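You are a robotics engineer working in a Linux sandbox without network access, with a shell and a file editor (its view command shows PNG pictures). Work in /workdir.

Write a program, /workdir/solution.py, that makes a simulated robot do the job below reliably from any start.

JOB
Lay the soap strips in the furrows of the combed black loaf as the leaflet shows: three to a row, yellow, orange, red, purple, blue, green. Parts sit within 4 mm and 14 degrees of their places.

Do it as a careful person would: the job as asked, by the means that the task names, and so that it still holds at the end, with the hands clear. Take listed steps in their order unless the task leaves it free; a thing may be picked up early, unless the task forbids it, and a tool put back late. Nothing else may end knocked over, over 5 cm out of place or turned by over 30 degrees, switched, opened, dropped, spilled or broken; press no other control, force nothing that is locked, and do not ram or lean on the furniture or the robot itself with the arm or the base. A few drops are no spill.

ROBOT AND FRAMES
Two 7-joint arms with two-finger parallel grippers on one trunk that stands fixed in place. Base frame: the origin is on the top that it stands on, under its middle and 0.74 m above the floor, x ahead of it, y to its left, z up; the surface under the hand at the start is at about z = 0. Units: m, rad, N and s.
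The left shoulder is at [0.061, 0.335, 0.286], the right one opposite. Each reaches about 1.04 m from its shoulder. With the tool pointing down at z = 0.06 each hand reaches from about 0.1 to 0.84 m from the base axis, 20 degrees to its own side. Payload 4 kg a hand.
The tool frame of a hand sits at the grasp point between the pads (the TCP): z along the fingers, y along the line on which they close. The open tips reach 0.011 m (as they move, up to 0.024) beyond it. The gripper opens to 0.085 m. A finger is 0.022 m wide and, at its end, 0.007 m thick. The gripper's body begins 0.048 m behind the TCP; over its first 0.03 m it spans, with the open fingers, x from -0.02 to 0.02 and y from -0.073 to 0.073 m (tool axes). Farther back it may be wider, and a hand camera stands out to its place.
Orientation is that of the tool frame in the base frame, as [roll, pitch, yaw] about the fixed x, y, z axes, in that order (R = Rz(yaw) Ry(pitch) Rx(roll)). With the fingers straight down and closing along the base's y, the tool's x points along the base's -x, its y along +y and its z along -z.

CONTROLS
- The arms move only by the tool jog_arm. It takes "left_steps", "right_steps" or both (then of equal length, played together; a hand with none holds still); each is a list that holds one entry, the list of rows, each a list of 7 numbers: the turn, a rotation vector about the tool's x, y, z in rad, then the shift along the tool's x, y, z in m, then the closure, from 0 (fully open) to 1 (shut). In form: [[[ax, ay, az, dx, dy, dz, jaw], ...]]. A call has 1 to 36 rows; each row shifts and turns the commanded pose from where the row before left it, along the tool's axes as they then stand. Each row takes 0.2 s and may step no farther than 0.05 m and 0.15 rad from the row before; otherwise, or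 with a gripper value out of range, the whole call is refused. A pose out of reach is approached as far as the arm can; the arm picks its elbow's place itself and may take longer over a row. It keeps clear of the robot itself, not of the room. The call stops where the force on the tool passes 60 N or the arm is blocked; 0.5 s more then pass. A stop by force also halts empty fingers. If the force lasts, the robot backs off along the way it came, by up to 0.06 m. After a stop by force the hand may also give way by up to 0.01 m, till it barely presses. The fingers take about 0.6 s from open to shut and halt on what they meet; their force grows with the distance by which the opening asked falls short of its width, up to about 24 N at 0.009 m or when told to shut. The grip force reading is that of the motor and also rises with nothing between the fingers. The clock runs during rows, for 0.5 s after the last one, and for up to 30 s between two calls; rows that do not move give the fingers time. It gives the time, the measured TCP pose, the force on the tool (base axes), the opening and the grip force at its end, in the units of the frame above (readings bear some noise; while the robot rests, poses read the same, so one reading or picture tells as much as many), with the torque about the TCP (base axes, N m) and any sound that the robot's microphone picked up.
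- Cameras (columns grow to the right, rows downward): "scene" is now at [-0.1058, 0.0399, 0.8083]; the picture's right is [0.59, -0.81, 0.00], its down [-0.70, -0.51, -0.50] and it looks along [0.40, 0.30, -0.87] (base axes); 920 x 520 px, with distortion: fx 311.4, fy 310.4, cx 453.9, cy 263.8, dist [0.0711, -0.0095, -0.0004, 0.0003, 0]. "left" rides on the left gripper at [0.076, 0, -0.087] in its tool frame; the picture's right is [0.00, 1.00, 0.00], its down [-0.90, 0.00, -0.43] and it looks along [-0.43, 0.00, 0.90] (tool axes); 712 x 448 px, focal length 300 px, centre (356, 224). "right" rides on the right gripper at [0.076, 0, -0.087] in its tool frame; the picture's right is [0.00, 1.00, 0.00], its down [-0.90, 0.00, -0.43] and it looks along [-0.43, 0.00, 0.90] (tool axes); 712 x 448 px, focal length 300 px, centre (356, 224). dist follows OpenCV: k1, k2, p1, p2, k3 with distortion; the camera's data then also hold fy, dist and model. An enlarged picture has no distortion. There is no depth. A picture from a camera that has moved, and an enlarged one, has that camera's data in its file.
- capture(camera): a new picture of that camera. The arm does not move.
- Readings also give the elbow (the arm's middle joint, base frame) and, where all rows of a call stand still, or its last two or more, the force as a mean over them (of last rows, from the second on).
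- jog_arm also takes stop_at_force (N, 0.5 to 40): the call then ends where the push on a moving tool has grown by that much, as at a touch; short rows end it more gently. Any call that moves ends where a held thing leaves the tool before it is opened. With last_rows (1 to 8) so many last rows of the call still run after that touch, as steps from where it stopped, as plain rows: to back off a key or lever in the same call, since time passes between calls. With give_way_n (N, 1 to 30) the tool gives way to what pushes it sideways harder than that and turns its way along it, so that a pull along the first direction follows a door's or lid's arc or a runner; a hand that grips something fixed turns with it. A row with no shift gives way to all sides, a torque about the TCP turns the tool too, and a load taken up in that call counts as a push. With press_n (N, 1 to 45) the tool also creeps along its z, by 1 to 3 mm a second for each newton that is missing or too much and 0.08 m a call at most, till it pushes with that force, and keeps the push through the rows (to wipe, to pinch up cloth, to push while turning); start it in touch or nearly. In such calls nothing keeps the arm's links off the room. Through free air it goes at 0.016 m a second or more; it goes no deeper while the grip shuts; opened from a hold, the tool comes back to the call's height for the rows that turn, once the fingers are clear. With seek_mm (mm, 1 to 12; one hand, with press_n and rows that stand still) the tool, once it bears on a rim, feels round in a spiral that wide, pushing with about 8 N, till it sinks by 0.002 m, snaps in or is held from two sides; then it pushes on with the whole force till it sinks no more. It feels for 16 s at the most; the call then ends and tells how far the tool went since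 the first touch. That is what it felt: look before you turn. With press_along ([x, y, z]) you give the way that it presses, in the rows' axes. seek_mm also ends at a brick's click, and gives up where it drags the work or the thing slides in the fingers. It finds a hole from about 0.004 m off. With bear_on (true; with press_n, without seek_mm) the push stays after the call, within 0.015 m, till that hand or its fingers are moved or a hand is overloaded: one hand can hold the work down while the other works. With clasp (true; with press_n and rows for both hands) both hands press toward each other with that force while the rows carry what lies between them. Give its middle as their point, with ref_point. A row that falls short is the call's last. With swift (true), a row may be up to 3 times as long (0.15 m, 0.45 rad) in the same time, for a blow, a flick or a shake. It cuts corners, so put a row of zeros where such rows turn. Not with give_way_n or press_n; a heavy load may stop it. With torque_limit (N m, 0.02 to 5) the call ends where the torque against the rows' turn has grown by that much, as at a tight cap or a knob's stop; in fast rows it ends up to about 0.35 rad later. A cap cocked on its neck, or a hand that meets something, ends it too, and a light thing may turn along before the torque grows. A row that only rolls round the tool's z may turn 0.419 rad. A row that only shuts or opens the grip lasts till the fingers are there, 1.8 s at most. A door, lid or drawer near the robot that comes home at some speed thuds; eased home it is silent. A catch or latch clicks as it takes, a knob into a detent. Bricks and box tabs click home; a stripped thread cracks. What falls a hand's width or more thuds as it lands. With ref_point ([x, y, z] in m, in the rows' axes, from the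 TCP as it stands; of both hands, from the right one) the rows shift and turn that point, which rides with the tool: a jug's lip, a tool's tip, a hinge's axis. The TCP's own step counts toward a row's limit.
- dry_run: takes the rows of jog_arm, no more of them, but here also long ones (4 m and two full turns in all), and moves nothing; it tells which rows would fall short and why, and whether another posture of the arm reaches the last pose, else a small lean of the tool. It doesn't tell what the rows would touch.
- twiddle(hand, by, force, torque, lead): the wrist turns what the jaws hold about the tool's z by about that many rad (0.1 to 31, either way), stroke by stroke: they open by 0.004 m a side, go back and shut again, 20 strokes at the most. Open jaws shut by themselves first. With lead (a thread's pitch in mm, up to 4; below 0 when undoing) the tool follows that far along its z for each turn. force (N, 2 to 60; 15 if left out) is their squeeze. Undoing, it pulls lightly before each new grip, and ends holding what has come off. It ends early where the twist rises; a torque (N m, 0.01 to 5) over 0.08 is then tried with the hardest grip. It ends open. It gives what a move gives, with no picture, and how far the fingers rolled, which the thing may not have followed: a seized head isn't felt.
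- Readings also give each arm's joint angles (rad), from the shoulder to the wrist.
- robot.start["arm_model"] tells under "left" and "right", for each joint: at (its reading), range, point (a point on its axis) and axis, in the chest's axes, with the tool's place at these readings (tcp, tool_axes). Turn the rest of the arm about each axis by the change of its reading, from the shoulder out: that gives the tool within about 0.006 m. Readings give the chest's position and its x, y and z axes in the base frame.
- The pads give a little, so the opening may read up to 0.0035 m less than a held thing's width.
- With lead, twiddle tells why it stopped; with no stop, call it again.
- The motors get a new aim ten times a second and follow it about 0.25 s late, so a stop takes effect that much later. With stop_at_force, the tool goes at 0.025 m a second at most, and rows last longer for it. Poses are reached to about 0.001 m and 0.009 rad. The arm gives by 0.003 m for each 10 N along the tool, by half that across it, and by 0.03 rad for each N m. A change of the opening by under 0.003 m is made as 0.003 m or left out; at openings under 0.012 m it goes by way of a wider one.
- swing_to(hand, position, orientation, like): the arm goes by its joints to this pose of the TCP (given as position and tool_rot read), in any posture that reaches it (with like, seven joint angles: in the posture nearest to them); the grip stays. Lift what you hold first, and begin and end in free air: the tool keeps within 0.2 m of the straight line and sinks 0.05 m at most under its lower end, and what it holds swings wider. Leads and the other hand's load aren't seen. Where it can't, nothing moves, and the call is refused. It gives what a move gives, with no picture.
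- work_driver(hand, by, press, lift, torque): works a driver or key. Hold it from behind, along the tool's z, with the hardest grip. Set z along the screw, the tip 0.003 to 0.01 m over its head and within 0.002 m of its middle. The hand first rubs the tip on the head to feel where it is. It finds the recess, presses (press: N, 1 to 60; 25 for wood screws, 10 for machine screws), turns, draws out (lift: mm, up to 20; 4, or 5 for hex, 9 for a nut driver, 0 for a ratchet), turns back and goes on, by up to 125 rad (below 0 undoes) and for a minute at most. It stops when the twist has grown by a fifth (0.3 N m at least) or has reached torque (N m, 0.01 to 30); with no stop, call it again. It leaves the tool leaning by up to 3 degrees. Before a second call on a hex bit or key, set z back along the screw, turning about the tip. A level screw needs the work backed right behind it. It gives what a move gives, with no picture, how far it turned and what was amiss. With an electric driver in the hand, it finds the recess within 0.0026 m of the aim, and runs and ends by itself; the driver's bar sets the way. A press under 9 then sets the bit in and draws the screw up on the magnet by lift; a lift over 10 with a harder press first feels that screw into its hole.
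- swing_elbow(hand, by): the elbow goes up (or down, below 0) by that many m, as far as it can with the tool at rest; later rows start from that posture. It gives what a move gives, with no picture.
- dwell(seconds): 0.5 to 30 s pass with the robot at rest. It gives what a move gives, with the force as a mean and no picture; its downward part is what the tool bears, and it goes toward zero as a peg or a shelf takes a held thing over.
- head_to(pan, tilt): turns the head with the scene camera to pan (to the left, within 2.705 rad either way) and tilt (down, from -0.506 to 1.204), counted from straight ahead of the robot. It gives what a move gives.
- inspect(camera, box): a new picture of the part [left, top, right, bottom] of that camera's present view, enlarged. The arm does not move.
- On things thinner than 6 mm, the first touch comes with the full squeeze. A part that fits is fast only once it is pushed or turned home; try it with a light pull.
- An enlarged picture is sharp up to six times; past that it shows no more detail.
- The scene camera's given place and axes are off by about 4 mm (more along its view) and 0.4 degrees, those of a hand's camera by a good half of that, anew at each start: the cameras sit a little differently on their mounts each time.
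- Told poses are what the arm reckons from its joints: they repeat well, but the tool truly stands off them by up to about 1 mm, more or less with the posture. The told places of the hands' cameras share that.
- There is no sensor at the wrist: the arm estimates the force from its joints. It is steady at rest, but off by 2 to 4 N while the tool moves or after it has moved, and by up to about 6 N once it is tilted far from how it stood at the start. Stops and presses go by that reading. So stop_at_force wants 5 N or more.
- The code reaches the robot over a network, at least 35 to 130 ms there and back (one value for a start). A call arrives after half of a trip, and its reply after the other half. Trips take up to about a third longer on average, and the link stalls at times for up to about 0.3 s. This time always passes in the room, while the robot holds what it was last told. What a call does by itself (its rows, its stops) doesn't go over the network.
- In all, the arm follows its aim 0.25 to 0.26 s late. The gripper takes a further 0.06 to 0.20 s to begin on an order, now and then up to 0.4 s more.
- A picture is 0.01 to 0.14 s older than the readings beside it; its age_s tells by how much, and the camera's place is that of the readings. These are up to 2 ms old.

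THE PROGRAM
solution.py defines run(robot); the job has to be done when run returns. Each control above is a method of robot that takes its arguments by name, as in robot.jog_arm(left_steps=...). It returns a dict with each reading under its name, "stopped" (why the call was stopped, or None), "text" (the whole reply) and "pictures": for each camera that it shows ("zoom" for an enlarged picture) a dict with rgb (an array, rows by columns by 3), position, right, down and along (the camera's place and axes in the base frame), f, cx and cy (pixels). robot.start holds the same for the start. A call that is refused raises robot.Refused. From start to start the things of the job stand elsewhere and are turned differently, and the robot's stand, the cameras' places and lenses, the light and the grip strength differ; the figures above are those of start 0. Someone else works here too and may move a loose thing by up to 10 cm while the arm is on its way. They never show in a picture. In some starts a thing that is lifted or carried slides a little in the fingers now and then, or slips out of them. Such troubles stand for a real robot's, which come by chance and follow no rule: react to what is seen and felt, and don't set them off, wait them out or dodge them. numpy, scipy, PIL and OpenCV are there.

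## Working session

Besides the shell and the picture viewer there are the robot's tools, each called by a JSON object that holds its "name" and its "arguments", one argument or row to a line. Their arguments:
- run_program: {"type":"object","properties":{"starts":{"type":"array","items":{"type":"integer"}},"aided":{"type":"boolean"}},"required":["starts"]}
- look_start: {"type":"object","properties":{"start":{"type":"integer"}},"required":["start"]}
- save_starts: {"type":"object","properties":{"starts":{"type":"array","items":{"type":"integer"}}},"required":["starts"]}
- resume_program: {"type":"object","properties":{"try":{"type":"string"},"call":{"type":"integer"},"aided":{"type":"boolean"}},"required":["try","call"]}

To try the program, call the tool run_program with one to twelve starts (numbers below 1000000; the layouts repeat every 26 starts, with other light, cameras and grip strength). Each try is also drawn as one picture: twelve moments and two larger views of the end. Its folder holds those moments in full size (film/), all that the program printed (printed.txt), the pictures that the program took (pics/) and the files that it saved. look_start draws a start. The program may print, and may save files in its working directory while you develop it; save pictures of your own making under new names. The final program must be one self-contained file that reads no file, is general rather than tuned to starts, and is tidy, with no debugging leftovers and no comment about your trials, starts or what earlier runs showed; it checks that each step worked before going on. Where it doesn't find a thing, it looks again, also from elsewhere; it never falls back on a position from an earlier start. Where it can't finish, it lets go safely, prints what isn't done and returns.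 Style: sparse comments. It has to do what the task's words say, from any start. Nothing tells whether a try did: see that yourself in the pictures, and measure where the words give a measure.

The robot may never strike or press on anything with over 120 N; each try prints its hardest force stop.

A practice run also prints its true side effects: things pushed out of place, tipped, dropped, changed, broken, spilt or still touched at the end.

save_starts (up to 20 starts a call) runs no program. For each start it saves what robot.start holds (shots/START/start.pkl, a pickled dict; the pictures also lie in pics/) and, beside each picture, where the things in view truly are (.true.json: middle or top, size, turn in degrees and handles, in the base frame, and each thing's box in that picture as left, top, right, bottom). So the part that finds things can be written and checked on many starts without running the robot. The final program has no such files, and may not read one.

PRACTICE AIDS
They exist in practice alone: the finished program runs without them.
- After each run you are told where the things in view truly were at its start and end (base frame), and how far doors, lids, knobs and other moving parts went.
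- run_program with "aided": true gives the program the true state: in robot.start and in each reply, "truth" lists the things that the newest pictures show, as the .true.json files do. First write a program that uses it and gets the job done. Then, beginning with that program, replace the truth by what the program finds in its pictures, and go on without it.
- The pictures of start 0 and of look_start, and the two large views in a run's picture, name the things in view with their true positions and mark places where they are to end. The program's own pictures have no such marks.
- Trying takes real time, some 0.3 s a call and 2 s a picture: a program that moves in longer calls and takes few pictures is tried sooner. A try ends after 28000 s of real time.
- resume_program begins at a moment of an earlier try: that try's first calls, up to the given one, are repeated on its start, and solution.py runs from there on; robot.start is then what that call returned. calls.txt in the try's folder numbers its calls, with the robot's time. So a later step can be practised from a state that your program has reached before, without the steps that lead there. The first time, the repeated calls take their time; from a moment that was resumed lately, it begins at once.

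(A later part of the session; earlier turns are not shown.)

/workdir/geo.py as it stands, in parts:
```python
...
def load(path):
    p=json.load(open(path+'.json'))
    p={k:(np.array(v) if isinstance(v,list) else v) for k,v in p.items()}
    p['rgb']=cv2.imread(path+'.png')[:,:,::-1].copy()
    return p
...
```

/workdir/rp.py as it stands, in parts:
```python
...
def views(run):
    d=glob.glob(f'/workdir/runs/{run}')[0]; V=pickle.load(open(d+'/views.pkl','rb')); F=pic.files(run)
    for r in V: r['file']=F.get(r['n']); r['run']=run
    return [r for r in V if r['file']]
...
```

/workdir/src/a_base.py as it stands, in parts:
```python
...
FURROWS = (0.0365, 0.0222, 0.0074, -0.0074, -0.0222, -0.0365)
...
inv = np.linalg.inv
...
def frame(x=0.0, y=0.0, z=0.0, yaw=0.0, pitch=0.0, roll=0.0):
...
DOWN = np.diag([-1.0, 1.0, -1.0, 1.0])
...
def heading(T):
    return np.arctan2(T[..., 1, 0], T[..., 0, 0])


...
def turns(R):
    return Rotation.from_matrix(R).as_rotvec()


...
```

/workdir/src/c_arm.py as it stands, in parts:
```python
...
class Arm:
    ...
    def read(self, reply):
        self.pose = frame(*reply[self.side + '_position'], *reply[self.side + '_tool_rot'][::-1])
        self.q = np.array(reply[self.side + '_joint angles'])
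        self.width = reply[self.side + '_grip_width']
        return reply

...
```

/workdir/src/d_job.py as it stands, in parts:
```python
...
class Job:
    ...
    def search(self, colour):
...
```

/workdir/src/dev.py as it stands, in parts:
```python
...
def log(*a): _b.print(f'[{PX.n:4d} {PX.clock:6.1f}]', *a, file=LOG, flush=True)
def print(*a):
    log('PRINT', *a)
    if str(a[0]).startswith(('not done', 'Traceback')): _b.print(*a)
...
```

```bash
cd /workdir && sed -n 451,900p src/d_job.py
```

```text
        grip = tool_at(frame(gripped - np.copysign(0.03, gripped), 0, 0.005, np.array([0, np.pi])))
        takes = ((gives @ turned)[:, None] @ grip).reshape(-1, 4, 4)
        back = frame(z=-0.09)
        q_take, ok = taker.solve(takes @ back)
        q, z = np.repeat(q, 2, 0), np.repeat(z, 2)
        strain = sum(np.maximum(0, np.abs(a[:, 3:] - (1.4, 0, 1.1, 0)) - (0.8, 1.5, 0.6, 2.4)).sum(1) for a in (q, q_take))
        between = np.linalg.norm(arm.links(q)[:, None] - taker.links(q_take)[:, :, None], axis=-1).min((1, 2))
        ok &= between > 0.22
        order = np.flatnonzero(ok)[np.argsort((8 * strain + 8 * z - 10 * between + 0.3 * arm.effort(q))[ok])]
        tries = 0
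        for i in order[:300]:
            give, take = gives[i // 2], takes[i]
            ways = [(a, np.stack([T, T @ back]), *a.solve(np.stack([T, T @ back]), seed))
                    for a, T, seed in ((arm, give, q[i]), (taker, take, q_take[i]))]
            if not all(ok.all() and a.room(poses, solids, OPEN, q=joints).min() > 0.025 for a, poses, joints, ok in ways):
                continue
            tries += 1
            taker.opening = OPEN
            if tries > 6:
                break
            if (self.travel(arm, give, q[i], [line(give, give @ back)])
                    and self.go(taker, take @ back, q_take[i], [line(take @ back, take)])):
                take = arm.pose @ turned @ grip[i % 2]
                taker.move(take, 0.015)
                taker.settle(take)
                self.close_on(taker, arm.load, inv(taker.pose) @ arm.pose @ turned)
                self.release(arm, OPEN, -0.09 * arm.pose[:3, 2])
                return taker
        raise Trouble('the hands cannot meet')

    def lay(self, option, slot):
        """Carry the held strip in from the bare side to its seat. Returns False if it has to be gripped anew."""
        arm = option.arm
        tips = FLOOR_Z + HEIGHT + 0.0011 if slot[0] else RIM_Z + 0.0025

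        def way_in(mould, turn, out):
            aim = self.seat(slot, mould) @ turn @ inv(arm.held)
            goal = tool_at(frame(*aim[:2, 3], tips, heading(aim @ DOWN)))
            above = raised(goal, FLOOR_Z + 0.029 - tips)
            return shifted(above, -(FURROWS[slot[0]] + out) * mould[:3, 0]), above, goal

        ways, outs = (np.eye(4), FLIP) * 3, np.repeat((0.08, 0.06, 0.04), 2)
        gates = np.stack([way_in(self.mould, turn, out)[0] for turn, out in zip(ways, outs)])
        q, ok = arm.solve(gates)
        for i in np.argsort(arm.effort(q) + 2 * (abs(q[:, 6]) > 2.6) - 40 * outs):
            gate, above, goal = way_in(self.mould, ways[i], outs[i])
            if ok[i] and self.travel(arm, gate, q[i], [line(gate, above), line(above, goal)]):
                break
        else:
            return False
        view = arm.view()
        mould = self.check_mould(arm, view)
        if self.wary and apart(self.seat(slot, mould), self.seat(slot))[0] > 0.0025:
            arm.calibrated = False
        if not (arm.calibrated and self.check_hold(arm, view, option.width)):
            return False
        _, above, goal = way_in(mould, ways[i], outs[i])
        arm.follow([line(arm.pose, above), line(above, goal)], 0.025)
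        if not self.check_hold(arm, arm.view(), option.width):
            arm.follow([line(arm.pose, above), line(above, gate)], 0.02)
            return False
        arm.settle(way_in(mould, ways[i], outs[i])[2], 0.0005)
        self.release(arm, LOOSE, [0, 0, 0.085] + (arm.pose @ arm.held - arm.pose)[:3, 3] * (1, 1, 0) - 0.028 * arm.pose[:3, 0])
        if not self.seat_well(arm, slot, self.seat(slot, mould)):
            self.tidy_loaf()
        return True

    def spots(self, arm, solids, fussy):
        """Free places for the held strip, with the way down to them; if fussy, only those good to lay it from."""
        cell, yaw = grid(np.flatnonzero(self.seen), deg(np.arange(0, 360, 30)))
        spots = frame(*self.cells[cell, :2].T, 0, yaw)
        free = clearance(apply(spots, SPINE), 0, solids, 0.04)
        unknown = np.linalg.norm(self.cells[:, None] - self.cells[~self.seen], axis=-1).min(1, initial=1)
        keep = (free > 0.022) & (unknown[cell] > 0.05) & ((self.weights[cell] > 0.5) | (not fussy))
        spots, free, grip = spots[keep], free[keep], inv(arm.held)
        q, ok = arm.solve(spots @ grip)
        cost = 0.5 * arm.effort(q) + 3 * np.linalg.norm(spots[:, :2, 3] - self.mould[:2, 3], axis=1) - 60 * free
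        for i in np.flatnonzero(ok)[np.argsort(cost[ok])][:250]:
            way = SimpleNamespace(arm=arm, grip=grip, q=q[i], goal=raised(spots[i] @ grip, 0.001))
            if arm.room(spots[i, None] @ grip, solids, OPEN, q=q[i, None])[0] < 0.008:
                continue
            grips = self.grips(spots[i], self.placers, PLAIN_GRIPS, solids, 0.012) if fussy else ()
            if (not fussy or any(abs(o.q[6]) < 2.7 and o.q[5] > 0.35 for o in grips)) and self.way_out(way, spots[i], solids):
                yield way

    def set_down(self, arm, keep_clear=()):
        """Put the held strip on a free spot of the bench."""
        for fussy in (True, True, True, False, False):
            for way in itertools.islice(self.spots(arm, self.solids() + list(keep_clear), fussy), 6):
                if self.travel(arm, way.hover, way.q_hover, [line(way.hover, way.goal)]):
                    self.lower(arm, way.goal, way.away, 0.02)
                    self.release(arm, OPEN, way.away)
                    self.observe(arm)
                    return
            if not self.look_further() and not fussy:
                self.park(arm)
        raise Trouble('there is no free spot to put a strip down')

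    def drags(self, strip):
        """Straight drags, fingertips on the strip, to where it can be gripped; the best first."""
        fixtures, others = self.fixtures(), [s for s in self.strips if s is not strip]
        along = np.add.outer((90, -90), (0, -2, 2, -4.5, 4.5, -8, 8)).ravel()
        angles = np.r_[heading(self.bench) + deg(np.r_[along, np.arange(0, 360, 30)]), heading(strip.pose) + np.array([0, np.pi])]
        steps = np.arange(0, 0.3, 0.02)
        yaw, lean, at, aside = grid(deg(np.arange(0, 360, 30)) + heading(self.bench), deg((0, -2.5, 4, 7, 15, 25, -15)),
                                    (0, -0.022, 0.022), (0, -0.004, 0.004))
        touch = apply(strip.pose, np.c_[at, aside, np.full(len(at), HEIGHT - 0.003)])
        hands = tool_at(frame(*touch.T, yaw, lean))
        room = self.arms[0].room(hands, fixtures, 0.0)
        bother = 3 * abs(lean) + 15 * abs(at) + 100 * abs(aside)
        margin = np.clip(room.max() - 0.001, 0.0015, MARGIN)
        plans = []
        for angle in angles:
            moves = steps[:, None] * [np.cos(angle), np.sin(angle), 0]
            poses = shifted(np.tile(strip.pose, (len(steps), 1, 1)), moves)
            spines = apply(poses, SPINE)
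            free = clearance(spines, WIDTH / 2, fixtures)
            alive, least = np.flatnonzero(room > margin), room.copy()
            for k, move in list(enumerate(moves))[1:]:
                if free[k] < min(0.004, free[0] - 0.0005) or not len(alive):
                    break
                least[alive] = np.minimum(least[alive], self.arms[0].room(shifted(hands[alive], move), fixtures, 0.0))
                alive = alive[least[alive] > margin]
                if not len(alive):
                    break
                blockers = [s for s in others if clearance(spines[:k + 1], WIDTH / 2, [strip_solid(s.pose)]).min() < 0.012]
                costs = bother[alive] + 400 * np.maximum(0, 0.012 - least[alive])
                plan = dict(move=move, goal=poses[k], blockers=blockers, hands=hands[alive[np.argsort(costs)]],
                            lane=[strip_solid(T) for T in poses[:k + 1]])
                plans.append(SimpleNamespace(**plan, final=True, cost=8 * steps[k] + 4 * len(blockers) + costs.min()))
                if k == 1:
                    eased = self.arms[0].room(shifted(hands, move), fixtures, 0.0).max()
                    if eased > room.max() + 0.001:
                        plans.append(SimpleNamespace(**plan, final=False, cost=100 - 1000 * eased + 4 * len(blockers)))
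        for plan in sorted(plans, key=lambda plan: plan.cost):
            solids = fixtures + [strip_solid(s.pose) for s in others if s not in plan.blockers]
            if plan.final and not self.can_grip(plan.goal, self.arms, END_GRIPS, solids, 0.009):
                continue
            for arm in sorted(self.arms, key=lambda arm: (not arm.calibrated, self.switch_cost(arm))):
                stops = [raised(plan.hands, 0.13), plan.hands, shifted(plan.hands, plan.move), raised(shifted(plan.hands, plan.move), 0.13)]
                q, ok = arm.solve(stops[0])
                for stop in stops[1:]:
                    ok &= arm.solve(stop, q)[1]
                for i in np.flatnonzero(ok)[:2]:
                    legs = [line(a[i], b[i]) for a, b in zip(stops, stops[1:])]
                    if arm.room(np.concatenate(legs[::2])[::3], solids, 0.0).min() > margin:
                        yield SimpleNamespace(**vars(plan), arm=arm, q=q[i], legs=legs)

    def drag(self, strip):
        """Draw a strip out of a spot that is too tight for the fingers."""
        for plan in itertools.islice(self.drags(strip), 40):
            arm = plan.arm
            if plan.blockers:
                if not any(self.options(plan.blockers[0])):
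                    continue
                option = self.pick(plan.blockers[0], lay=False)
                return option and self.set_down(option.arm, plan.lane)
            if not strip.checked:
                return self.look_at(strip, arm)
            arm.opening = 0.0
            if self.travel(arm, plan.legs[0][0], plan.q, plan.legs):
                break
        else:
            return self.rake(strip)
        planned = strip.pose
        self.observe(arm)
        if strip in self.strips and apart(planned, strip.pose)[0] < 0.003:
            self.stroke(arm, plan.legs[0][-1], plan.move, 0.13)
            strip.pose, strip.checked, strip.whole = plan.goal, False, False
            self.observe(arm)

    def stroke(self, arm, touch, move, height):
        """Press the shut fingertips on a strip, draw it along slowly and go up again."""
        self.lower(arm, raised(touch, 0.007), np.array([0, 0, height - 0.007]), 0.7 * height)
        arm.follow([line(arm.pose, touch), line(touch, shifted(touch, move))], 0.003, stop_at_force=35)
        arm.move(raised(shifted(touch, move), height), 0.02)

    def rakes(self, strip, arm, held):
        """Ways to hook a strip from behind with a held one: in, back and out again."""
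        solids = self.solids(without=strip)
        reach, steep = grid(np.arange(0.017, -0.035, -0.003), deg((47, 51, 55, 59)))
        for turn in (np.eye(4), FLIP):
            low = strip.pose @ turn @ frame(0, reach, 0.003, np.pi / 2, steep) @ frame(-LENGTH / 2) @ inv(held)
            high = raised(low[steep == steep.max()], 0.047)
            room, gate = arm.room(low, solids, WIDTH, held), high[np.argmax(arm.room(high, solids, WIDTH, held))]
            first = np.argmax(room - (reach < reach[0]))
            for last in np.flatnonzero((room > 0.005) & (reach < 0))[::-1]:
                stops = np.stack([raised(gate, 0.07), gate, low[first], low[last], gate, raised(gate, 0.07)])
                legs = [line(a, b) for a, b in zip(stops, stops[1:])]
                q, ok = arm.solve(stops)
                if ok.all() and arm.room(np.concatenate(legs), solids, WIDTH, held).min() > 0.004:
                    yield legs, q[0]
                    break

    def rake(self, strip):
        """Draw a strip out from under the leaflet's ledge, with another strip for a longer finger."""
        held = next(held for held in RAKE_GRIPS[1] if held[0, 0] > 0 and held[0, 3] > 0)
        which = dict(tables=[RAKE_GRIPS], arms=[arm for arm in self.arms if any(self.rakes(strip, arm, held))])
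        helpers = {s: next((o.cost for o in self.options(s, **which)), np.inf)
                   for s in self.strips if s is not strip and which['arms']}
        if min(helpers.values(), default=np.inf) == np.inf:
            strip.failures += 1
            self.look_at(strip, self.placers[0])
            raise Trouble(f'a {strip.colour} strip lies out of reach')
        if strip.scale > 0.0011 or not strip.whole and not strip.failures:
            return self.look_at(strip, which['arms'][0])
        option = self.pick(min(helpers, key=helpers.get), lay=False, **which)
        if not option:
            return
        arm = option.arm
        for legs, q in self.rakes(strip, arm, arm.held):
            if self.travel(arm, legs[0][0], q, legs):
                arm.follow(legs, 0.005, stop_at_force=10)
                strip.checked = strip.whole = False
                break
        strip.failures += 1
        self.set_down(arm)
        self.look_at(strip, arm)

    # -- the strips on the loaf

    def hover_over(self, pose):
        """Bring a hand over a strip on the loaf, ready to look at it, press on it or grip it."""
        hovers = tool_at(frame(*pose[:2, 3], pose[2, 3] + 0.1, heading(pose) + np.array([0, np.pi])))
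        for arm in sorted(self.placers, key=lambda arm: (not arm.calibrated, self.switch_cost(arm))):
            q, ok = arm.solve(hovers)
            for i in np.argsort(arm.effort(q)):
                arm.opening = NARROW
                if ok[i] and self.travel(arm, hovers[i], q[i], [line(hovers[i], raised(hovers[i], -0.09))]):
                    return arm
        raise Trouble('a strip on the loaf is out of reach')

    def shove(self, arm, pose, move):
        arm.grip(0.0)
        self.stroke(arm, tool_at(frame(*pose[:2, 3], pose[2, 3] + HEIGHT - 0.003, heading(arm.pose @ DOWN))), move, 0.085)
        arm.grip(NARROW)

    def seat_well(self, arm, slot, seat):
        """With a hand over it: see that a strip lies in its seat, and draw it along the furrow if need be."""
        seat = seat if seat[:3, 0] @ arm.pose[:3, 0] > 0 else seat @ FLIP
        for nudges in range(3):
            view = arm.view()
            self.check_mould(arm, view)
            if not covers(view, colour_of(slot), seat):
                self.laid.discard(slot)
                return False
            self.laid.add(slot)
            ends = strip_ends(view, colour_of(slot), seat)
            off = ends.mean() if abs(ends[0] - ends[1]) < 0.003 else min(ends[np.isfinite(ends)], key=abs, default=0)
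            if abs(off) < 0.0028 or nudges == 2:
                return True
            self.shove(arm, seat @ frame(off), -off * seat[:3, 0])

    def overlook(self):
        """Two pictures of the whole loaf, taken well apart."""
        points = apply(self.mould, rectangle((0.06, 0.15), 0.114))
        outlooks = [self.outlook(arm, points, 0.05, (0.32, 0.38)) for arm in self.placers if arm.calibrated] or \
                   [self.outlook(self.placers[0], points, 0.05, (0.32, 0.38))]
        views = []
        for _ in range(2):
            spread = [np.all([abs(((o.poses @ CAMERA)[:, :3, 3] - v.eye) @ self.mould[:3, 0]) > 0.09 for v in views], 0)
                      for o in outlooks]
            views.append(self.look_from_best(outlooks, [
                o.shown.all(1) * far / (o.arm.effort(o.q) + 15 * o.span + 3 * self.switch_cost(o.arm))
                for o, far in zip(outlooks, spread)]))
            if views[-1] is None:
                raise Trouble('the loaf cannot be looked over')
        return views

    def tidy_loaf(self):
        """Check the strips that were laid, and deal with any that lies astray on the loaf."""
        for attempt in range(8):
            views = self.overlook()
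            self.laid = {slot for slot in self.laid if any(covers(v, colour_of(slot), self.seat(slot)) for v in views)}
            for colour in (c for c in COLOURS if self.missing(c) > 0):
                seats = {slot: self.seat(slot) for slot in SLOTS if colour_of(slot) == colour}
                pose = find_astray(views, colour, self.mould, [seats[slot] for slot in seats if slot in self.laid])
                if pose is not None:
                    break
            else:
                return
            arm = self.hover_over(pose)
            for slot in set(seats) - self.laid:
                off = inv(seats[slot]) @ pose
                if (np.abs(off[:3, 3]) < (0.015, 0.004, 0.009)).all() and apart(pose, seats[slot])[1] < 0.08:
                    lying = seats[slot] @ frame(off[0, 3])
                    if posture(arm.close_up(arm.view(), apply(lying, SHAPE)), colour, lying).upright:
                        if self.seat_well(arm, slot, seats[slot]):
                            break
            else:
                if attempt % 3 == 2 or not self.retrieve(arm, Strip(colour, True), pose):
                    bare = [FURROWS[row] for row in range(6) if not any(slot[0] == row for slot in self.laid)]
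                    across = np.mean(bare or FURROWS[-1]) - (inv(self.mould) @ pose)[0, 3]
                    self.shove(arm, pose, np.copysign(0.016, across - 1e-6) * self.mould[:3, 0])

    def retrieve(self, arm, strip, pose):
        """Take a strip off the loaf to the bench; whether the fingers had room for that."""
        solids = loaf_solids(self.mould) + bench_solids(self.bench) + [
            capsule(*apply(self.seat(slot), SPINE[[0, -1]] * (1, 1, 1.1)), WIDTH / 2) for slot in self.laid]
        offset, z = grid((0, -0.015, 0.015, -0.03, 0.03), (GRIP_Z, 0.0075, 0.009))
        goals = tool_at(frame(*apply(pose, np.c_[offset, 0 * z, z]).T, heading(arm.pose @ DOWN)))
        room = arm.room(goals, solids, NARROW)
        best = np.argmax(room.clip(max=0.002) - 0.02 * abs(offset) - 0.4 * z)
        if room[best] < -0.001:
            return False
        try:
            self.lower(arm, goals[best], np.array([0, 0, 0.09]), 0.03)
            arm.settle(goals[best], 0.0008)
        except Trouble:
            arm.move(raised(arm.pose, 0.001))
        try:
            self.close_on(arm, strip, inv(arm.pose) @ pose)
        except Trouble:
            arm.grip(NARROW)
        arm.move(raised(arm.pose, 0.08), 0.015)
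        if arm.held is not None:
            self.set_down(arm)
        return True

    # -- the whole job

    def recover(self):
        """After trouble: draw the hands back, put down what they hold, and find what has fallen."""
        reply = self.robot.dwell(seconds=0.5)
        busy = [arm for arm in self.arms if not arm.parked or arm.held is not None]
        for arm in busy:
            arm.read(reply)
            if arm.held is not None and (arm.width < 0.006 or arm.pose[2, 3] < 0.06):
                self.tumbled.add(arm.load.colour)
                self.falls.append((arm.load.colour, arm.pose))
                arm.held = None
        for arm in sorted(busy, key=lambda arm: arm.held is not None):
            if arm.held is None and 0.005 < arm.width < NARROW:
                arm.grip(NARROW + 0.003)
            if arm.pose[2, 3] < 0.17 or len(busy) > 1:
                arm.move(shifted(arm.pose, -0.08 * arm.pose[:3, 2]), 0.015)
        if self.cells is None:
            return
        for arm in busy:
            if arm.held is not None:
                self.set_down(arm)
        if busy and not busy[0].parked:
            self.observe(busy[0])

    def find_fallen(self):
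        while self.falls:
            colour, where = self.falls.pop()
            if self.missing(colour) > 0:
                self.doubt(where, 0.25)
            if clearance(where[None, None, :3, 3] * (1, 1, 0), 0, mould_solids(self.mould), 0.1)[0] < 0.06:
                self.tidy_loaf()
            self.survey(lambda: self.missing(colour) <= 0)

    def attempt(self, step, *args):
        """Do a step; if it fails, get back to a safe state. Returns whether it ran through."""
        try:
            step(*args)
            return True
        except Exception as trouble:
            print(trouble)
        for _ in range(4):
            try:
                self.recover()
                break
            except Exception as trouble:
                print(trouble)
        return False

    def search(self, colour):
        def enough():
            return any(s.colour == colour for s in self.strips)
        if not self.survey(enough):
            self.tidy_loaf()
        if not enough() and self.missing(colour) > 0:
            self.seen[:], self.outlooks = False, {}
        return self.survey(enough) if self.missing(colour) > 0 else enough()

    def advance(self, slot):
        """One step toward filling a slot."""
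        self.find_fallen()
        for strip in [s for s in self.strips if s.failures > 6]:
            self.forget(strip)
        if slot in self.laid:
            return
        if not self.search(colour_of(slot)):
            self.searches += 1
            return
        strip = min((s for s in self.strips if s.colour == colour_of(slot)),
                    key=lambda s: next((o.cost for o in self.options(s)), 20 + 2 * s.failures))
        best = next(self.options(strip), None)
        if best and best.direct and not best.arm.calibrated:
            self.calibrate(best.arm)
        option = self.pick(strip)
        if option and strip.tumbled and option.posture:
            self.turn_over(option)
        elif option and not (option.direct and option.arm.calibrated and self.lay(option, slot)):
            self.regrips += option.level and not strip.tumbled
            self.set_down(option.arm)

    def fill(self, slot):
        self.searches = self.regrips = 0
        for _ in range(30):
            if slot in self.laid or self.searches > 1 or self.steps > 250:
                break
            self.steps += 1
            self.attempt(self.advance, slot)

    def free_stuck(self):
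        for _ in range(12):
            stuck = [s for s in self.strips if s.failures < 4 and not any(self.options(s))]
            if not stuck:
                break
            self.attempt(self.drag, min(stuck, key=lambda s: s.failures))

    def work(self):
        if not any(self.attempt(self.find_mould) for _ in range(3)):
            return
        self.attempt(self.survey, lambda: all(self.missing(colour) <= 0 for colour in COLOURS))
        for _ in range(2):
            self.free_stuck()
            for slot in SLOTS:
                self.fill(slot)
            self.attempt(self.tidy_loaf)
            if len(self.laid) == len(SLOTS):
                break


def run(robot):
    job = Job(robot)
    job.work()
    for arm in job.arms:
        if arm.held is not None:
            job.attempt(job.set_down, arm)
        if not arm.parked:
            job.attempt(job.park, arm)
    for slot in sorted(set(SLOTS) - job.laid):
        print(f'not done: {colour_of(slot)} strip {slot[1] + 1} is not in its furrow')
```

```bash
cd /workdir && cat rep.py rp.py lg.sh ed.py build.py; ls runs; grep -h "judge" runs/02[56]*/log.txt | awk '{print $NF}' | sort -n | uniq -c
```

```text
import sys,glob,re
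import numpy as np
for d in sorted(glob.glob(f'/workdir/runs/{sys.argv[1]}_start*'),key=lambda d:int(d.split('start')[-1])):
    try: L=open(d+'/log.txt').read().split('\n')
    except Exception as e: print(d,'no log'); continue
    J=[l for l in L if 'judge' in l]
    E=[[float(x) for x in re.search(r'true \[([^\]]*)\]',l).group(1).split()] for l in J if 'true [' in l]
    E=np.array(E) if E else np.zeros((1,2))
    cnt=lambda k:sum(k in l for l in L)
    print('==',d.split('/')[-1],L[-2][:14],'judged',len(J),'false',sum(' False' in l for l in J),'max',np.abs(E).max(0),'mean',E.mean(0).round(1),'tilt',[l.split('tilt')[1] for l in J if 'tilt' in l and float(l.split('tilt')[1])>6],{k:cnt('] '+k) for k in('pick','set_down','drag','look_at','shove','turn_over','retrieve','tidy_loaf','calibrate','refind','swing','forget','rake') if cnt('] '+k)})
    seen={}
    for l in L:
        k=l[14:50]; seen[k]=seen.get(k,0)+1
        if seen[k]>2: continue
        if any(k in l for k in('PRINT','BUG','REFUSED','STOP','SOUND','REACH','Error')) or 'judge' in l and ' False' in l: print('   ',l[:170])
# replay of saved views: V=views('020_start2'); v=mk(rec)
import pickle,glob,os,build,geo,pic,sys
exec(build.s)
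np.set_printoptions(precision=4, suppress=True, linewidth=200)
def views(run):
    d=glob.glob(f'/workdir/runs/{run}')[0]; V=pickle.load(open(d+'/views.pkl','rb')); F=pic.files(run)
    for r in V: r['file']=F.get(r['n']); r['run']=run
    return [r for r in V if r['file']]
def mk(r):
    v=View(geo.load(r['file'][:-4]),r['pose'],r['mount'],r['width']); v.balance(r['cast']); return v
def at(V,n): return max((r for r in V if r['n']<=n),key=lambda r:r['n'])
def crop(r,x0=286,x1=426,y0=100,y1=400,k=2):
    im=cv2.imread(r['file'])[y0:y1,x0:x1]; im=cv2.resize(im,None,fx=k,fy=k,interpolation=cv2.INTER_CUBIC)
    cv2.putText(im,f"{r['run'][-2:]}:{r['n']}",(2,14),0,.5,(255,0,255),1); return im
#!/bin/bash
# lg.sh run_start from to [width] [keep-ends]
X="TROUBLE\|PRINT\|park\|recover\|ends"; [ -n "$5" ] && X="TROUBLE\|PRINT\|park\|recover"
cut -c1-${4:-140} /workdir/runs/$1/log.txt | awk -v a=$2 -v b=$3 '{n=substr($0,2,4)+0} n>=a&&n<=b' | grep -v "$X"
def sub(p,a,b,n=1):
    p='/workdir/src/'+p+'.py'; s=open(p).read(); assert s.count(a)>=1,(p,a); open(p,'w').write(s.replace(a,b) if n==0 else s.replace(a,b,n))
def between(p,a,b,new):
    p='/workdir/src/'+p+'.py'; s=open(p).read(); i=s.index(a); j=s.index(b,i) if b else len(s); open(p,'w').write(s[:i]+new+s[j:])
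import sys
s=''.join(open(f'/workdir/src/{n}.py').read() for n in('a_base','b_vision','c_arm','d_job'))
if __name__=='__main__':
    for extra in sys.argv[1:]: s+='\n\n'+open(f'/workdir/src/{extra}.py').read()
    open('/workdir/solution.py','w').write(s)
003_start2
004_start2
005_start2
006_start2
007_start2
008_start2
009_start2
010_start8
011_start8
012_start8
013_start8
014_start6
015_start6
016_start6
017_start0
017_start6
018_start1
018_start4
019_start1
020_start0
020_start14
020_start2
020_start21
020_start3
020_start6
020_start8
020_start9
021_start0
021_start1
021_start4
021_start9
022_start2
023_start0
023_start1
023_start10
023_start2
023_start4
023_start5
023_start7
023_start8
024_start1
024_start22
024_start7
025_start0
025_start1
025_start2
025_start3
025_start4
025_start5
025_start6
025_start7
025_start8
026_start10
026_start11
026_start12
026_start13
026_start14
026_start15
026_start16
026_start8
026_start9
    283 0
     30 True
      1 30
```

```bash
cd /workdir && cat > t.py <<'E'
from rp import *
for d in sorted(glob.glob('runs/02[56]_start*')):
    V=pickle.load(open(d+'/views.pkl','rb'))
    r=V[-1]
    M=r['mould']
    T=r['truth']
    L=np.array([(inv(M)@np.r_[t['centre'],1])[:3] for t in T])
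    lat=[ (l[0]-min(FURROWS,key=lambda f:abs(f-l[0])))*1000 for l in L]
    print(d[5:],len(T),[t.get('tilt') for t in T if t.get('tilt')],np.round(lat,1), np.round(L[:,2].max(),4))
print(T[0])
E
python t.py; ./lg.sh 026_start13 440 640 170 1 | head -80
```

```text
025_start0 16 [] [ 0.8  0.9  0.9  0.1  1.2  0.2 -0.   1.   0.9  0.8  0.8  0.7  0.6  0.5  0.6 -0.1] 0.099
025_start1 16 [] [ 0.4  0.1  0.7  0.7 -0.6  0.   0.8  0.2  0.5  0.3  0.6 -0.  -0.6  0.1 -0.2 -0.3] 0.099
025_start2 16 [] [ 0.2  0.1  0.  -0.6 -0.5  0.3 -0.7 -0.8 -0.9 -1.1 -1.   0.1 -0.2 -0.3 -0.1 -1.8] 0.099
025_start3 16 [] [-0.7 -0.1 -0.4 -0.8 -0.4 -1.1 -1.3 -0.6  0.   0.2 -0.2 -1.5 -1.  -0.4 -1.7 -0.7] 0.099
025_start4 16 [] [ 0.3  0.6  0.9  0.2 -0.1 -0.4 -0.6  1.  -0.3 -0.5 -0.8 -0.2  0.6  0.3 -1.  -1.7] 0.099
025_start5 16 [] [ 0.3  0.8  1.5  0.1  0.8 -0.5  0.6 -0.7 -0.1  0.4 -0.8  0.7 -0.5 -0.  -0.8 -0.7] 0.099
025_start6 16 [] [ 0.3  0.9  0.6 -0.4 -0.1  0.2  0.7 -0.6  0.   0.2  0.8 -0.5  0.  -0.4  0.3 -0.1] 0.099
025_start7 16 [] [ 0.  -0.2 -0.7 -0.9 -0.7 -0.4  0.1 -0.1 -0.6 -0.1 -1.3 -0.8 -1.3 -1.  -0.5 -1. ] 0.099
025_start8 16 [] [-0.5  0.8  1.2 -1.2  0.5  0.1  0.9  0.3 -0.4  0.1  0.7 -0.5 -0.8  0.5 -0.1 -1.5] 0.099
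026_start10 16 [] [ 0.5  0.4  0.5 -0.2  0.8 -0.3  0.5 -0.4 -0.4 -0.6  0.3  0.4 -0.9 -0.8  0.2 -0.6] 0.099
026_start11 16 [] [   0.6 -138.7    0.5   -0.3   -0.1   -0.2   -0.4   -0.3   -0.5    0.3    0.4   -0.5 -113.6  -88.3  168.8  -98.1] 0.099
026_start12 16 [] [ 0.  -0.1  0.2  0.3 -0.5 -0.8 -0.  -0.9 -0.7 -1.1 -0.2 -0.9 -0.3 -1.1 -0.4 -2.1] 0.099
026_start13 16 [69] [ 0.3 -0.6 -0.6 -0.4 -0.3 -1.3 -1.5 -0.5 -0.6 -1.7 -0.8 -0.7 -0.9 -1.9 -1.  -1.6] 0.099
026_start14 16 [] [ 0.9  1.4  1.2  0.2  0.5  1.7  1.3  0.5  1.   0.3 -0.2  1.1  0.9  1.1  0.6  0.4] 0.099
026_start15 16 [] [ 1.1  1.8  0.5 -0.2  0.4  0.1  0.6  0.2  0.9 -0.   0.4 -0.3  0.8  0.2  0.5 -0.5] 0.099
026_start16 16 [] [ 0.7  0.6  0.9 -0.1  1.2  0.  -0.3 -0.2  1.  -0.5  0.6  0.8  0.6  0.4  0.3 -0.4] 0.099
026_start8 16 [64] [-0.4  0.8  0.2 -0.1 -0.5  0.1 -0.7 -0.3  0.9 -1.5 -0.3 -0.9  0.5 -0.1 -0.7 -0.8] 0.099
026_start9 16 [] [ 0.5  0.1 -0.3 -1.  -0.6  0.8 -1.2 -0.4  0.2 -0.4 -1.   0.4 -0.2  0.2 -0.6 -0.9] 0.099
{'name': 'yellow soap strip', 'centre': [0.426, 0.58, 0.099], 'size': [0.095, 0.013, 0.015], 'yaw': -90.0, 'tilt': 0, 'foot_top_z': [0.092, 0.106]}
[ 444  573.4]     ends [1.4 0. ]
[ 444  573.4]   judge (3, 1) True true [-1.5  0.9] z 0.099 yaw -90.0 tilt 0
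[ 444  573.4] pick purple(0.087,0.176,-0)
[ 454  593.5]   -> <right direct=False gap=30 w=0.0128 at=0.000 p=0 r=0> held [0. 0.] q [ 1.433  0.654 -0.127  1.571  0.096  0.92   1.546]
[ 454  593.5] set_down right
[ 461  602.1] pick purple(0.240,0.010,150)
[ 470  620.4]     ends [-3.  -0.4]
[ 471  622.2]   -> <left direct=True gap=30 w=0.0128 at=0.000 p=0 r=0> held [-0.0017  0.0002] q [ 1.222  0.405  0.229  2.053 -0.14   0.698 -0.379]
[ 471  622.2] lay <left direct=True gap=30 w=0.0128 at=0.000 p=0 r=0> (3, 2)
[ 474  626.5]     ends [-0.4  1.4]
[ 476  628.5]     ends [0.6 1.4]
[ 479  631.7]     ends [ 1.  -0.2]
[ 479  631.7]   judge (3, 2) True true [-0.3 -0.6] z 0.099 yaw 90.0 tilt 0
[ 479  631.7] pick blue(0.492,0.013,172)
[ 486  640.0]     ends [-1.8 -0.2]
[ 487  641.8]   -> <left direct=True gap=17 w=0.0128 at=0.012 p=0 r=0> held [0.011  0.0012] q [ 0.747  0.693  0.173  1.492 -0.129  0.97  -0.387]
[ 487  641.8] lay <left direct=True gap=17 w=0.0128 at=0.012 p=0 r=0> (4, 0)
[ 490  646.1]     ends [0.2 1. ]
[ 492  648.1]     ends [-0.   0.6]
[ 497  653.2]     ends [1.6 0. ]
[ 497  653.2]   judge (4, 0) True true [-3.3 -0.8] z 0.1 yaw -90.0 tilt 30
[ 497  653.2] pick blue(0.117,-0.039,56)
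[ 504  662.8]   -> <left direct=False gap=13 w=0.0132 at=0.023 p=0 r=10> held [0.023 0.   ] q [ 0.962  0.529 -0.38   1.901  0.094  0.878  0.782]
[ 504  662.8] set_down left
[ 511  671.6] pick blue(0.451,0.011,120)
[ 518  678.1]     ends [-2.   0.2]
[ 519  679.9]   -> <left direct=True gap=28 w=0.0128 at=0.000 p=0 r=0> held [-0.0009  0.0001] q [ 0.695  0.646  0.021  1.578 -0.014  0.916  0.375]
[ 519  679.9] lay <left direct=True gap=28 w=0.0128 at=0.000 p=0 r=0> (4, 1)
[ 522  683.4]     ends [-0.   1.2]
[ 524  685.4]     ends [0.6 1. ]
[ 529  690.7]     ends [2.2 1. ]
[ 529  690.7]   judge (4, 1) True true [-1.2 -2. ] z 0.099 yaw -90.0 tilt 0
[ 529  690.7] pick blue(0.253,0.402,14)
[ 540  716.3]   -> <right direct=False gap=5 w=0.0132 at=-0.012 p=0 r=10> held [-0.012  0.   ] q [ 1.251  1.101 -0.084  0.644 -0.012  1.243  2.093]
[ 540  716.3] set_down right
[ 547  727.2] pick blue(0.479,0.009,180)
[ 556  745.2]     ends [-3.8 -1.4]
[ 557  747.0]   -> <left direct=True gap=26 w=0.0128 at=0.000 p=0 r=0> held [-0.0026  0.0005] q [ 0.853  0.705  0.342  1.496 -0.26   0.983 -0.445]
[ 557  747.0] lay <left direct=True gap=26 w=0.0128 at=0.000 p=0 r=0> (4, 2)
[ 560  751.6]     ends [0.4 1.4]
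[ 562  753.7]     ends [0.2 nan]
[ 566  757.7]     ends [2.6 1.4]
[ 566  757.7]   judge (4, 2) True true [-0.7  2. ] z 0.099 yaw 90.0 tilt 0
[ 566  757.7] pick green(0.237,0.353,173)
[ 576  778.5]   -> <right direct=False gap=20 w=0.0128 at=0.000 p=0 r=-5> held [ 0. -0.] q [ 1.306  1.042 -0.009  0.752 -0.007  1.264  1.709]
[ 576  778.5] set_down right
[ 583  789.9] pick green(0.477,0.011,90)
[ 592  808.1]     ends [-2.  -0.2]
[ 593  809.9]   -> <left direct=True gap=30 w=0.0128 at=0.000 p=0 r=0> held [-0.0011 -0.0001] q [ 0.681  0.693  0.066  1.485 -0.054  0.965  0.962]
[ 593  809.9] lay <left direct=True gap=30 w=0.0128 at=0.000 p=0 r=0> (5, 0)
[ 596  813.4]     ends [-0.6  1. ]
[ 598  815.1]     ends [-0.6  0.6]
[ 601  818.4]     ends [1.2 0.2]
[ 601  818.4]   judge (5, 0) True 
[ 601  818.4] pick green(0.341,0.043,157)
[ 609  832.5]   -> <left direct=False gap=7 w=0.0132 at=-0.023 p=0 r=-10> held [ 0.023 -0.   ] q [ 0.726  0.593 -0.291  1.749  0.379  0.949  2.321]
[ 609  832.5] set_down left
[ 616  840.6] pick green(0.391,0.010,180)
[ 623  847.2]     ends [-1.2  0.8]
[ 624  849.0]   -> <left direct=True gap=18 w=0.0128 at=0.000 p=0 r=0> held [-0.0002 -0.    ] q [ 0.578  0.588 -0.279  1.73   0.201  0.848  2.197]
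[ 624  849.0] lay <left direct=True gap=18 w=0.0128 at=0.000 p=0 r=0> (5, 1)
[ 627  853.6]     ends [-0.4  2. ]
[ 629  855.4]     ends [-0.   1.6]
[ 632  858.6]     ends [ 0.2 -0.8]
[ 632  858.6]   judge (5, 1) True true [-0.9 -0.1] z 0.099 yaw -91.0 tilt 0
[ 632  858.6] pick green(0.156,0.262,103)
```

```bash
cd /workdir && ls runs/026_start13 | head; sed -n 486,499p runs/026_start13/calls.txt | cut -c1-260; cat > t.py <<'E'
from rp import *
V=views('026_start13')
for r in V:
    if 484<=r['n']<=497 or 520<=r['n']<=529:
        t=[t for t in r['truth'] if t['name'].startswith('blue') and np.linalg.norm(np.array(t['centre'][:2])-r['pose'][:2,3])<.06]
        print(r['n'],r['pose'][:3,3],np.degrees(turns(r['pose'][:3,:3]@ (frame(yaw=heading(r['pose']@DOWN))@DOWN)[:3,:3].T)).round(2),np.degrees(heading(r['pose'])).round(2),r['width'],[(x['centre'],x['yaw'],x['tilt']) for x in t])
E
python t.py
```

```text
calls.txt
film
film.png
log.txt
pics
printed.txt
solution.py
views.pkl
486 640.1 s capture
487 641.8 s jog_arm
488 641.9 s dry_run
489 646.1 s jog_arm
490 646.3 s capture
491 648.1 s jog_arm
492 648.3 s capture
493 649.3 s jog_arm
494 650.4 s jog_arm
495 651.6 s jog_arm
496 653.2 s jog_arm
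497 653.4 s capture
498 653.6 s dry_run
499 656.2 s jog_arm
486 [0.4809 0.0131 0.031 ] [ 0.21 -0.05  0.  ] -8.73 0.0128 [([0.492, 0.012, 0.007], -9.0, 0)]
490 [0.3112 0.1931 0.1445] [-0.32  0.16 -0.  ] -89.86 0.0128 [([0.311, 0.182, 0.122], -90.0, 1)]
492 [0.3692 0.1942 0.1329] [ 0.3  -0.14 -0.  ] -89.88 0.0128 [([0.368, 0.183, 0.109], -90.0, 1)]
497 [0.3672 0.2109 0.217 ] [ 0.3  -0.17 -0.  ] -89.84 0.0156 [([0.364, 0.182, 0.1], -90.0, 30)]
522 [0.3114 0.2801 0.1445] [ 0.16 -0.31 -0.  ] -90.05 0.0128 [([0.311, 0.28, 0.121], -90.0, 0)]
524 [0.3669 0.2794 0.1314] [-0.05  0.11 -0.  ] -90.05 0.0128 [([0.366, 0.279, 0.108], -90.0, 1)]
529 [0.3669 0.3085 0.2165] [-0.48 -0.09  0.  ] -89.53 0.0156 [([0.366, 0.279, 0.099], -90.0, 0)]
```

```bash
cd /workdir && cat > t.py <<'E'
import glob,re,numpy as np
np.set_printoptions(linewidth=200)
for d in sorted(glob.glob('runs/02[56]_start*')):
    L=open(d+'/log.txt').read().split('\n')
    out={}
    for l in L:
        m=re.search(r'-> <(\w+) direct=True.*at=(\S+) .*held \[([^\]]*)\]',l)
        if m: out.setdefault(m.group(1),[]).append(round(float(m.group(3).split()[1])*1000,1))
    print(d[5:],out)
E
python t.py
```

```text
025_start0 {'left': [0.0, 0.1, -0.0, 0.2, -0.0, -0.0, 0.1, 0.0, -0.0, 0.0, 0.0, 0.8, 0.0, 0.0, 0.1, 0.1, 0.1, -0.0, -0.1]}
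025_start1 {'right': [-0.4, -1.2, -0.5, -0.3, -1.0, -0.3, -1.4, -0.6, -0.2, -0.5, -0.3, -0.3, -0.4], 'left': [-0.4, -0.5, -0.3, -0.7, -0.5, -0.5]}
025_start2 {'left': [-0.7, -0.8, -0.7, -1.1, -0.9, -0.7, -0.8], 'right': [0.3, 0.4, 0.4, 0.6, 0.6, 0.6, 0.6, 0.7, 0.7, 0.7, 0.6]}
025_start3 {'left': [-0.5, -0.6, -0.8, -0.4, -0.5, -0.5, -0.8, -0.8, -0.6, -0.8, -0.8, -0.9, -0.5, -0.8, -0.8, -0.7, -0.6, -1.0, -0.8]}
025_start4 {'left': [-0.9, -0.8, -0.9, -0.7, -0.8, -0.7, -0.8, -0.9, -0.8, -0.8, -0.7, -0.8, -0.7, -0.8, -0.8, -0.9, -0.6, -0.9]}
025_start5 {'left': [-0.7, 0.5, -0.7, -0.2, -0.2, -0.3, -0.8, -0.6, -0.8, -0.8, -0.7, -0.7, -0.7, -0.4, -0.7, -0.8, -0.6, -0.6]}
025_start6 {'left': [0.4, 0.2, 0.2, 0.4, 0.4], 'right': [-0.6, -0.3, -0.1, -0.3, -0.4, -0.4, -0.9, -0.4, -0.4, -0.5, -0.2, -0.3, -0.6, -0.5]}
025_start7 {'left': [0.3, 0.1, 0.3, 0.2, 0.1, -0.1, 0.1, 0.2, 0.0, 0.2, 0.2, -0.0, 0.3, -0.1, 0.2, -0.0, -0.1, 0.1]}
025_start8 {'left': [-1.1, -0.8, -1.0, -0.3, -0.9, -1.1], 'right': [-1.3, -1.4, -1.1, -0.4, -1.2, -1.3, -1.0, -1.0, -1.0, -1.1, -1.3]}
026_start10 {'left': [0.2, 0.9, 0.3, 0.2, 0.1, 0.3, 0.1, 0.1, 0.0, 0.3, -0.0, 0.2, -0.0, 0.2, -0.0, 0.1, 0.1, -0.0]}
026_start11 {'left': [0.3, 0.6, 0.5], 'right': [0.3, -0.2, 0.0, -0.0, 0.1, 0.0, -0.0, -0.1, -0.1]}
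026_start12 {'left': [-1.0, -0.8, -0.8, -0.6, -0.6, -0.7, -0.8, -0.8, 0.0, -0.7, -0.8, -0.6, -0.6, -0.8, -0.7, -0.8, -0.9, -0.8]}
026_start13 {'left': [0.8, 0.2, 0.2, 0.4, 0.3, 0.4, 0.2, -0.2, 0.0, 0.9, -0.2, 0.2, 1.2, 0.1, 0.5, -0.1, -0.0, -0.1]}
026_start14 {'right': [-0.3, -0.1, 0.1, -0.3, -0.2, -0.1, -0.3, -0.4, -0.2, -0.4], 'left': [-1.3, -1.0, -1.3, -1.2, -0.5, -1.3, -1.3, -1.5]}
026_start15 {'left': [-0.1, -0.0, -0.0, 0.0, 0.1, -0.3, 0.1, 0.0, 0.2, -0.2, -0.1, -0.1, 0.1, -0.4, 0.1, -0.0, -0.1, -0.2]}
026_start16 {'left': [-0.2, -0.2, -0.1, -0.5, 0.1, -0.7, -0.2, -0.2, 0.0, -0.4, -0.4, -0.2, 0.0, -0.4, -0.3, -0.6, -0.3, -0.5]}
026_start8 {'left': [-0.8, -0.3, -0.8, -0.4, -0.5, -0.4, -0.4, -0.5], 'right': [-1.3, -1.0, -1.1, -0.6, -1.4, -0.2, -0.5, -1.1, -1.2, -1.2]}
026_start9 {'left': [-0.1, 0.1, -0.0, -0.3, 0.2, -0.1, -0.1, -0.1, -0.1, -0.1, 0.1, 0.0, -0.2, -0.0, -0.2, -0.2, 0.0, -0.2]}
```

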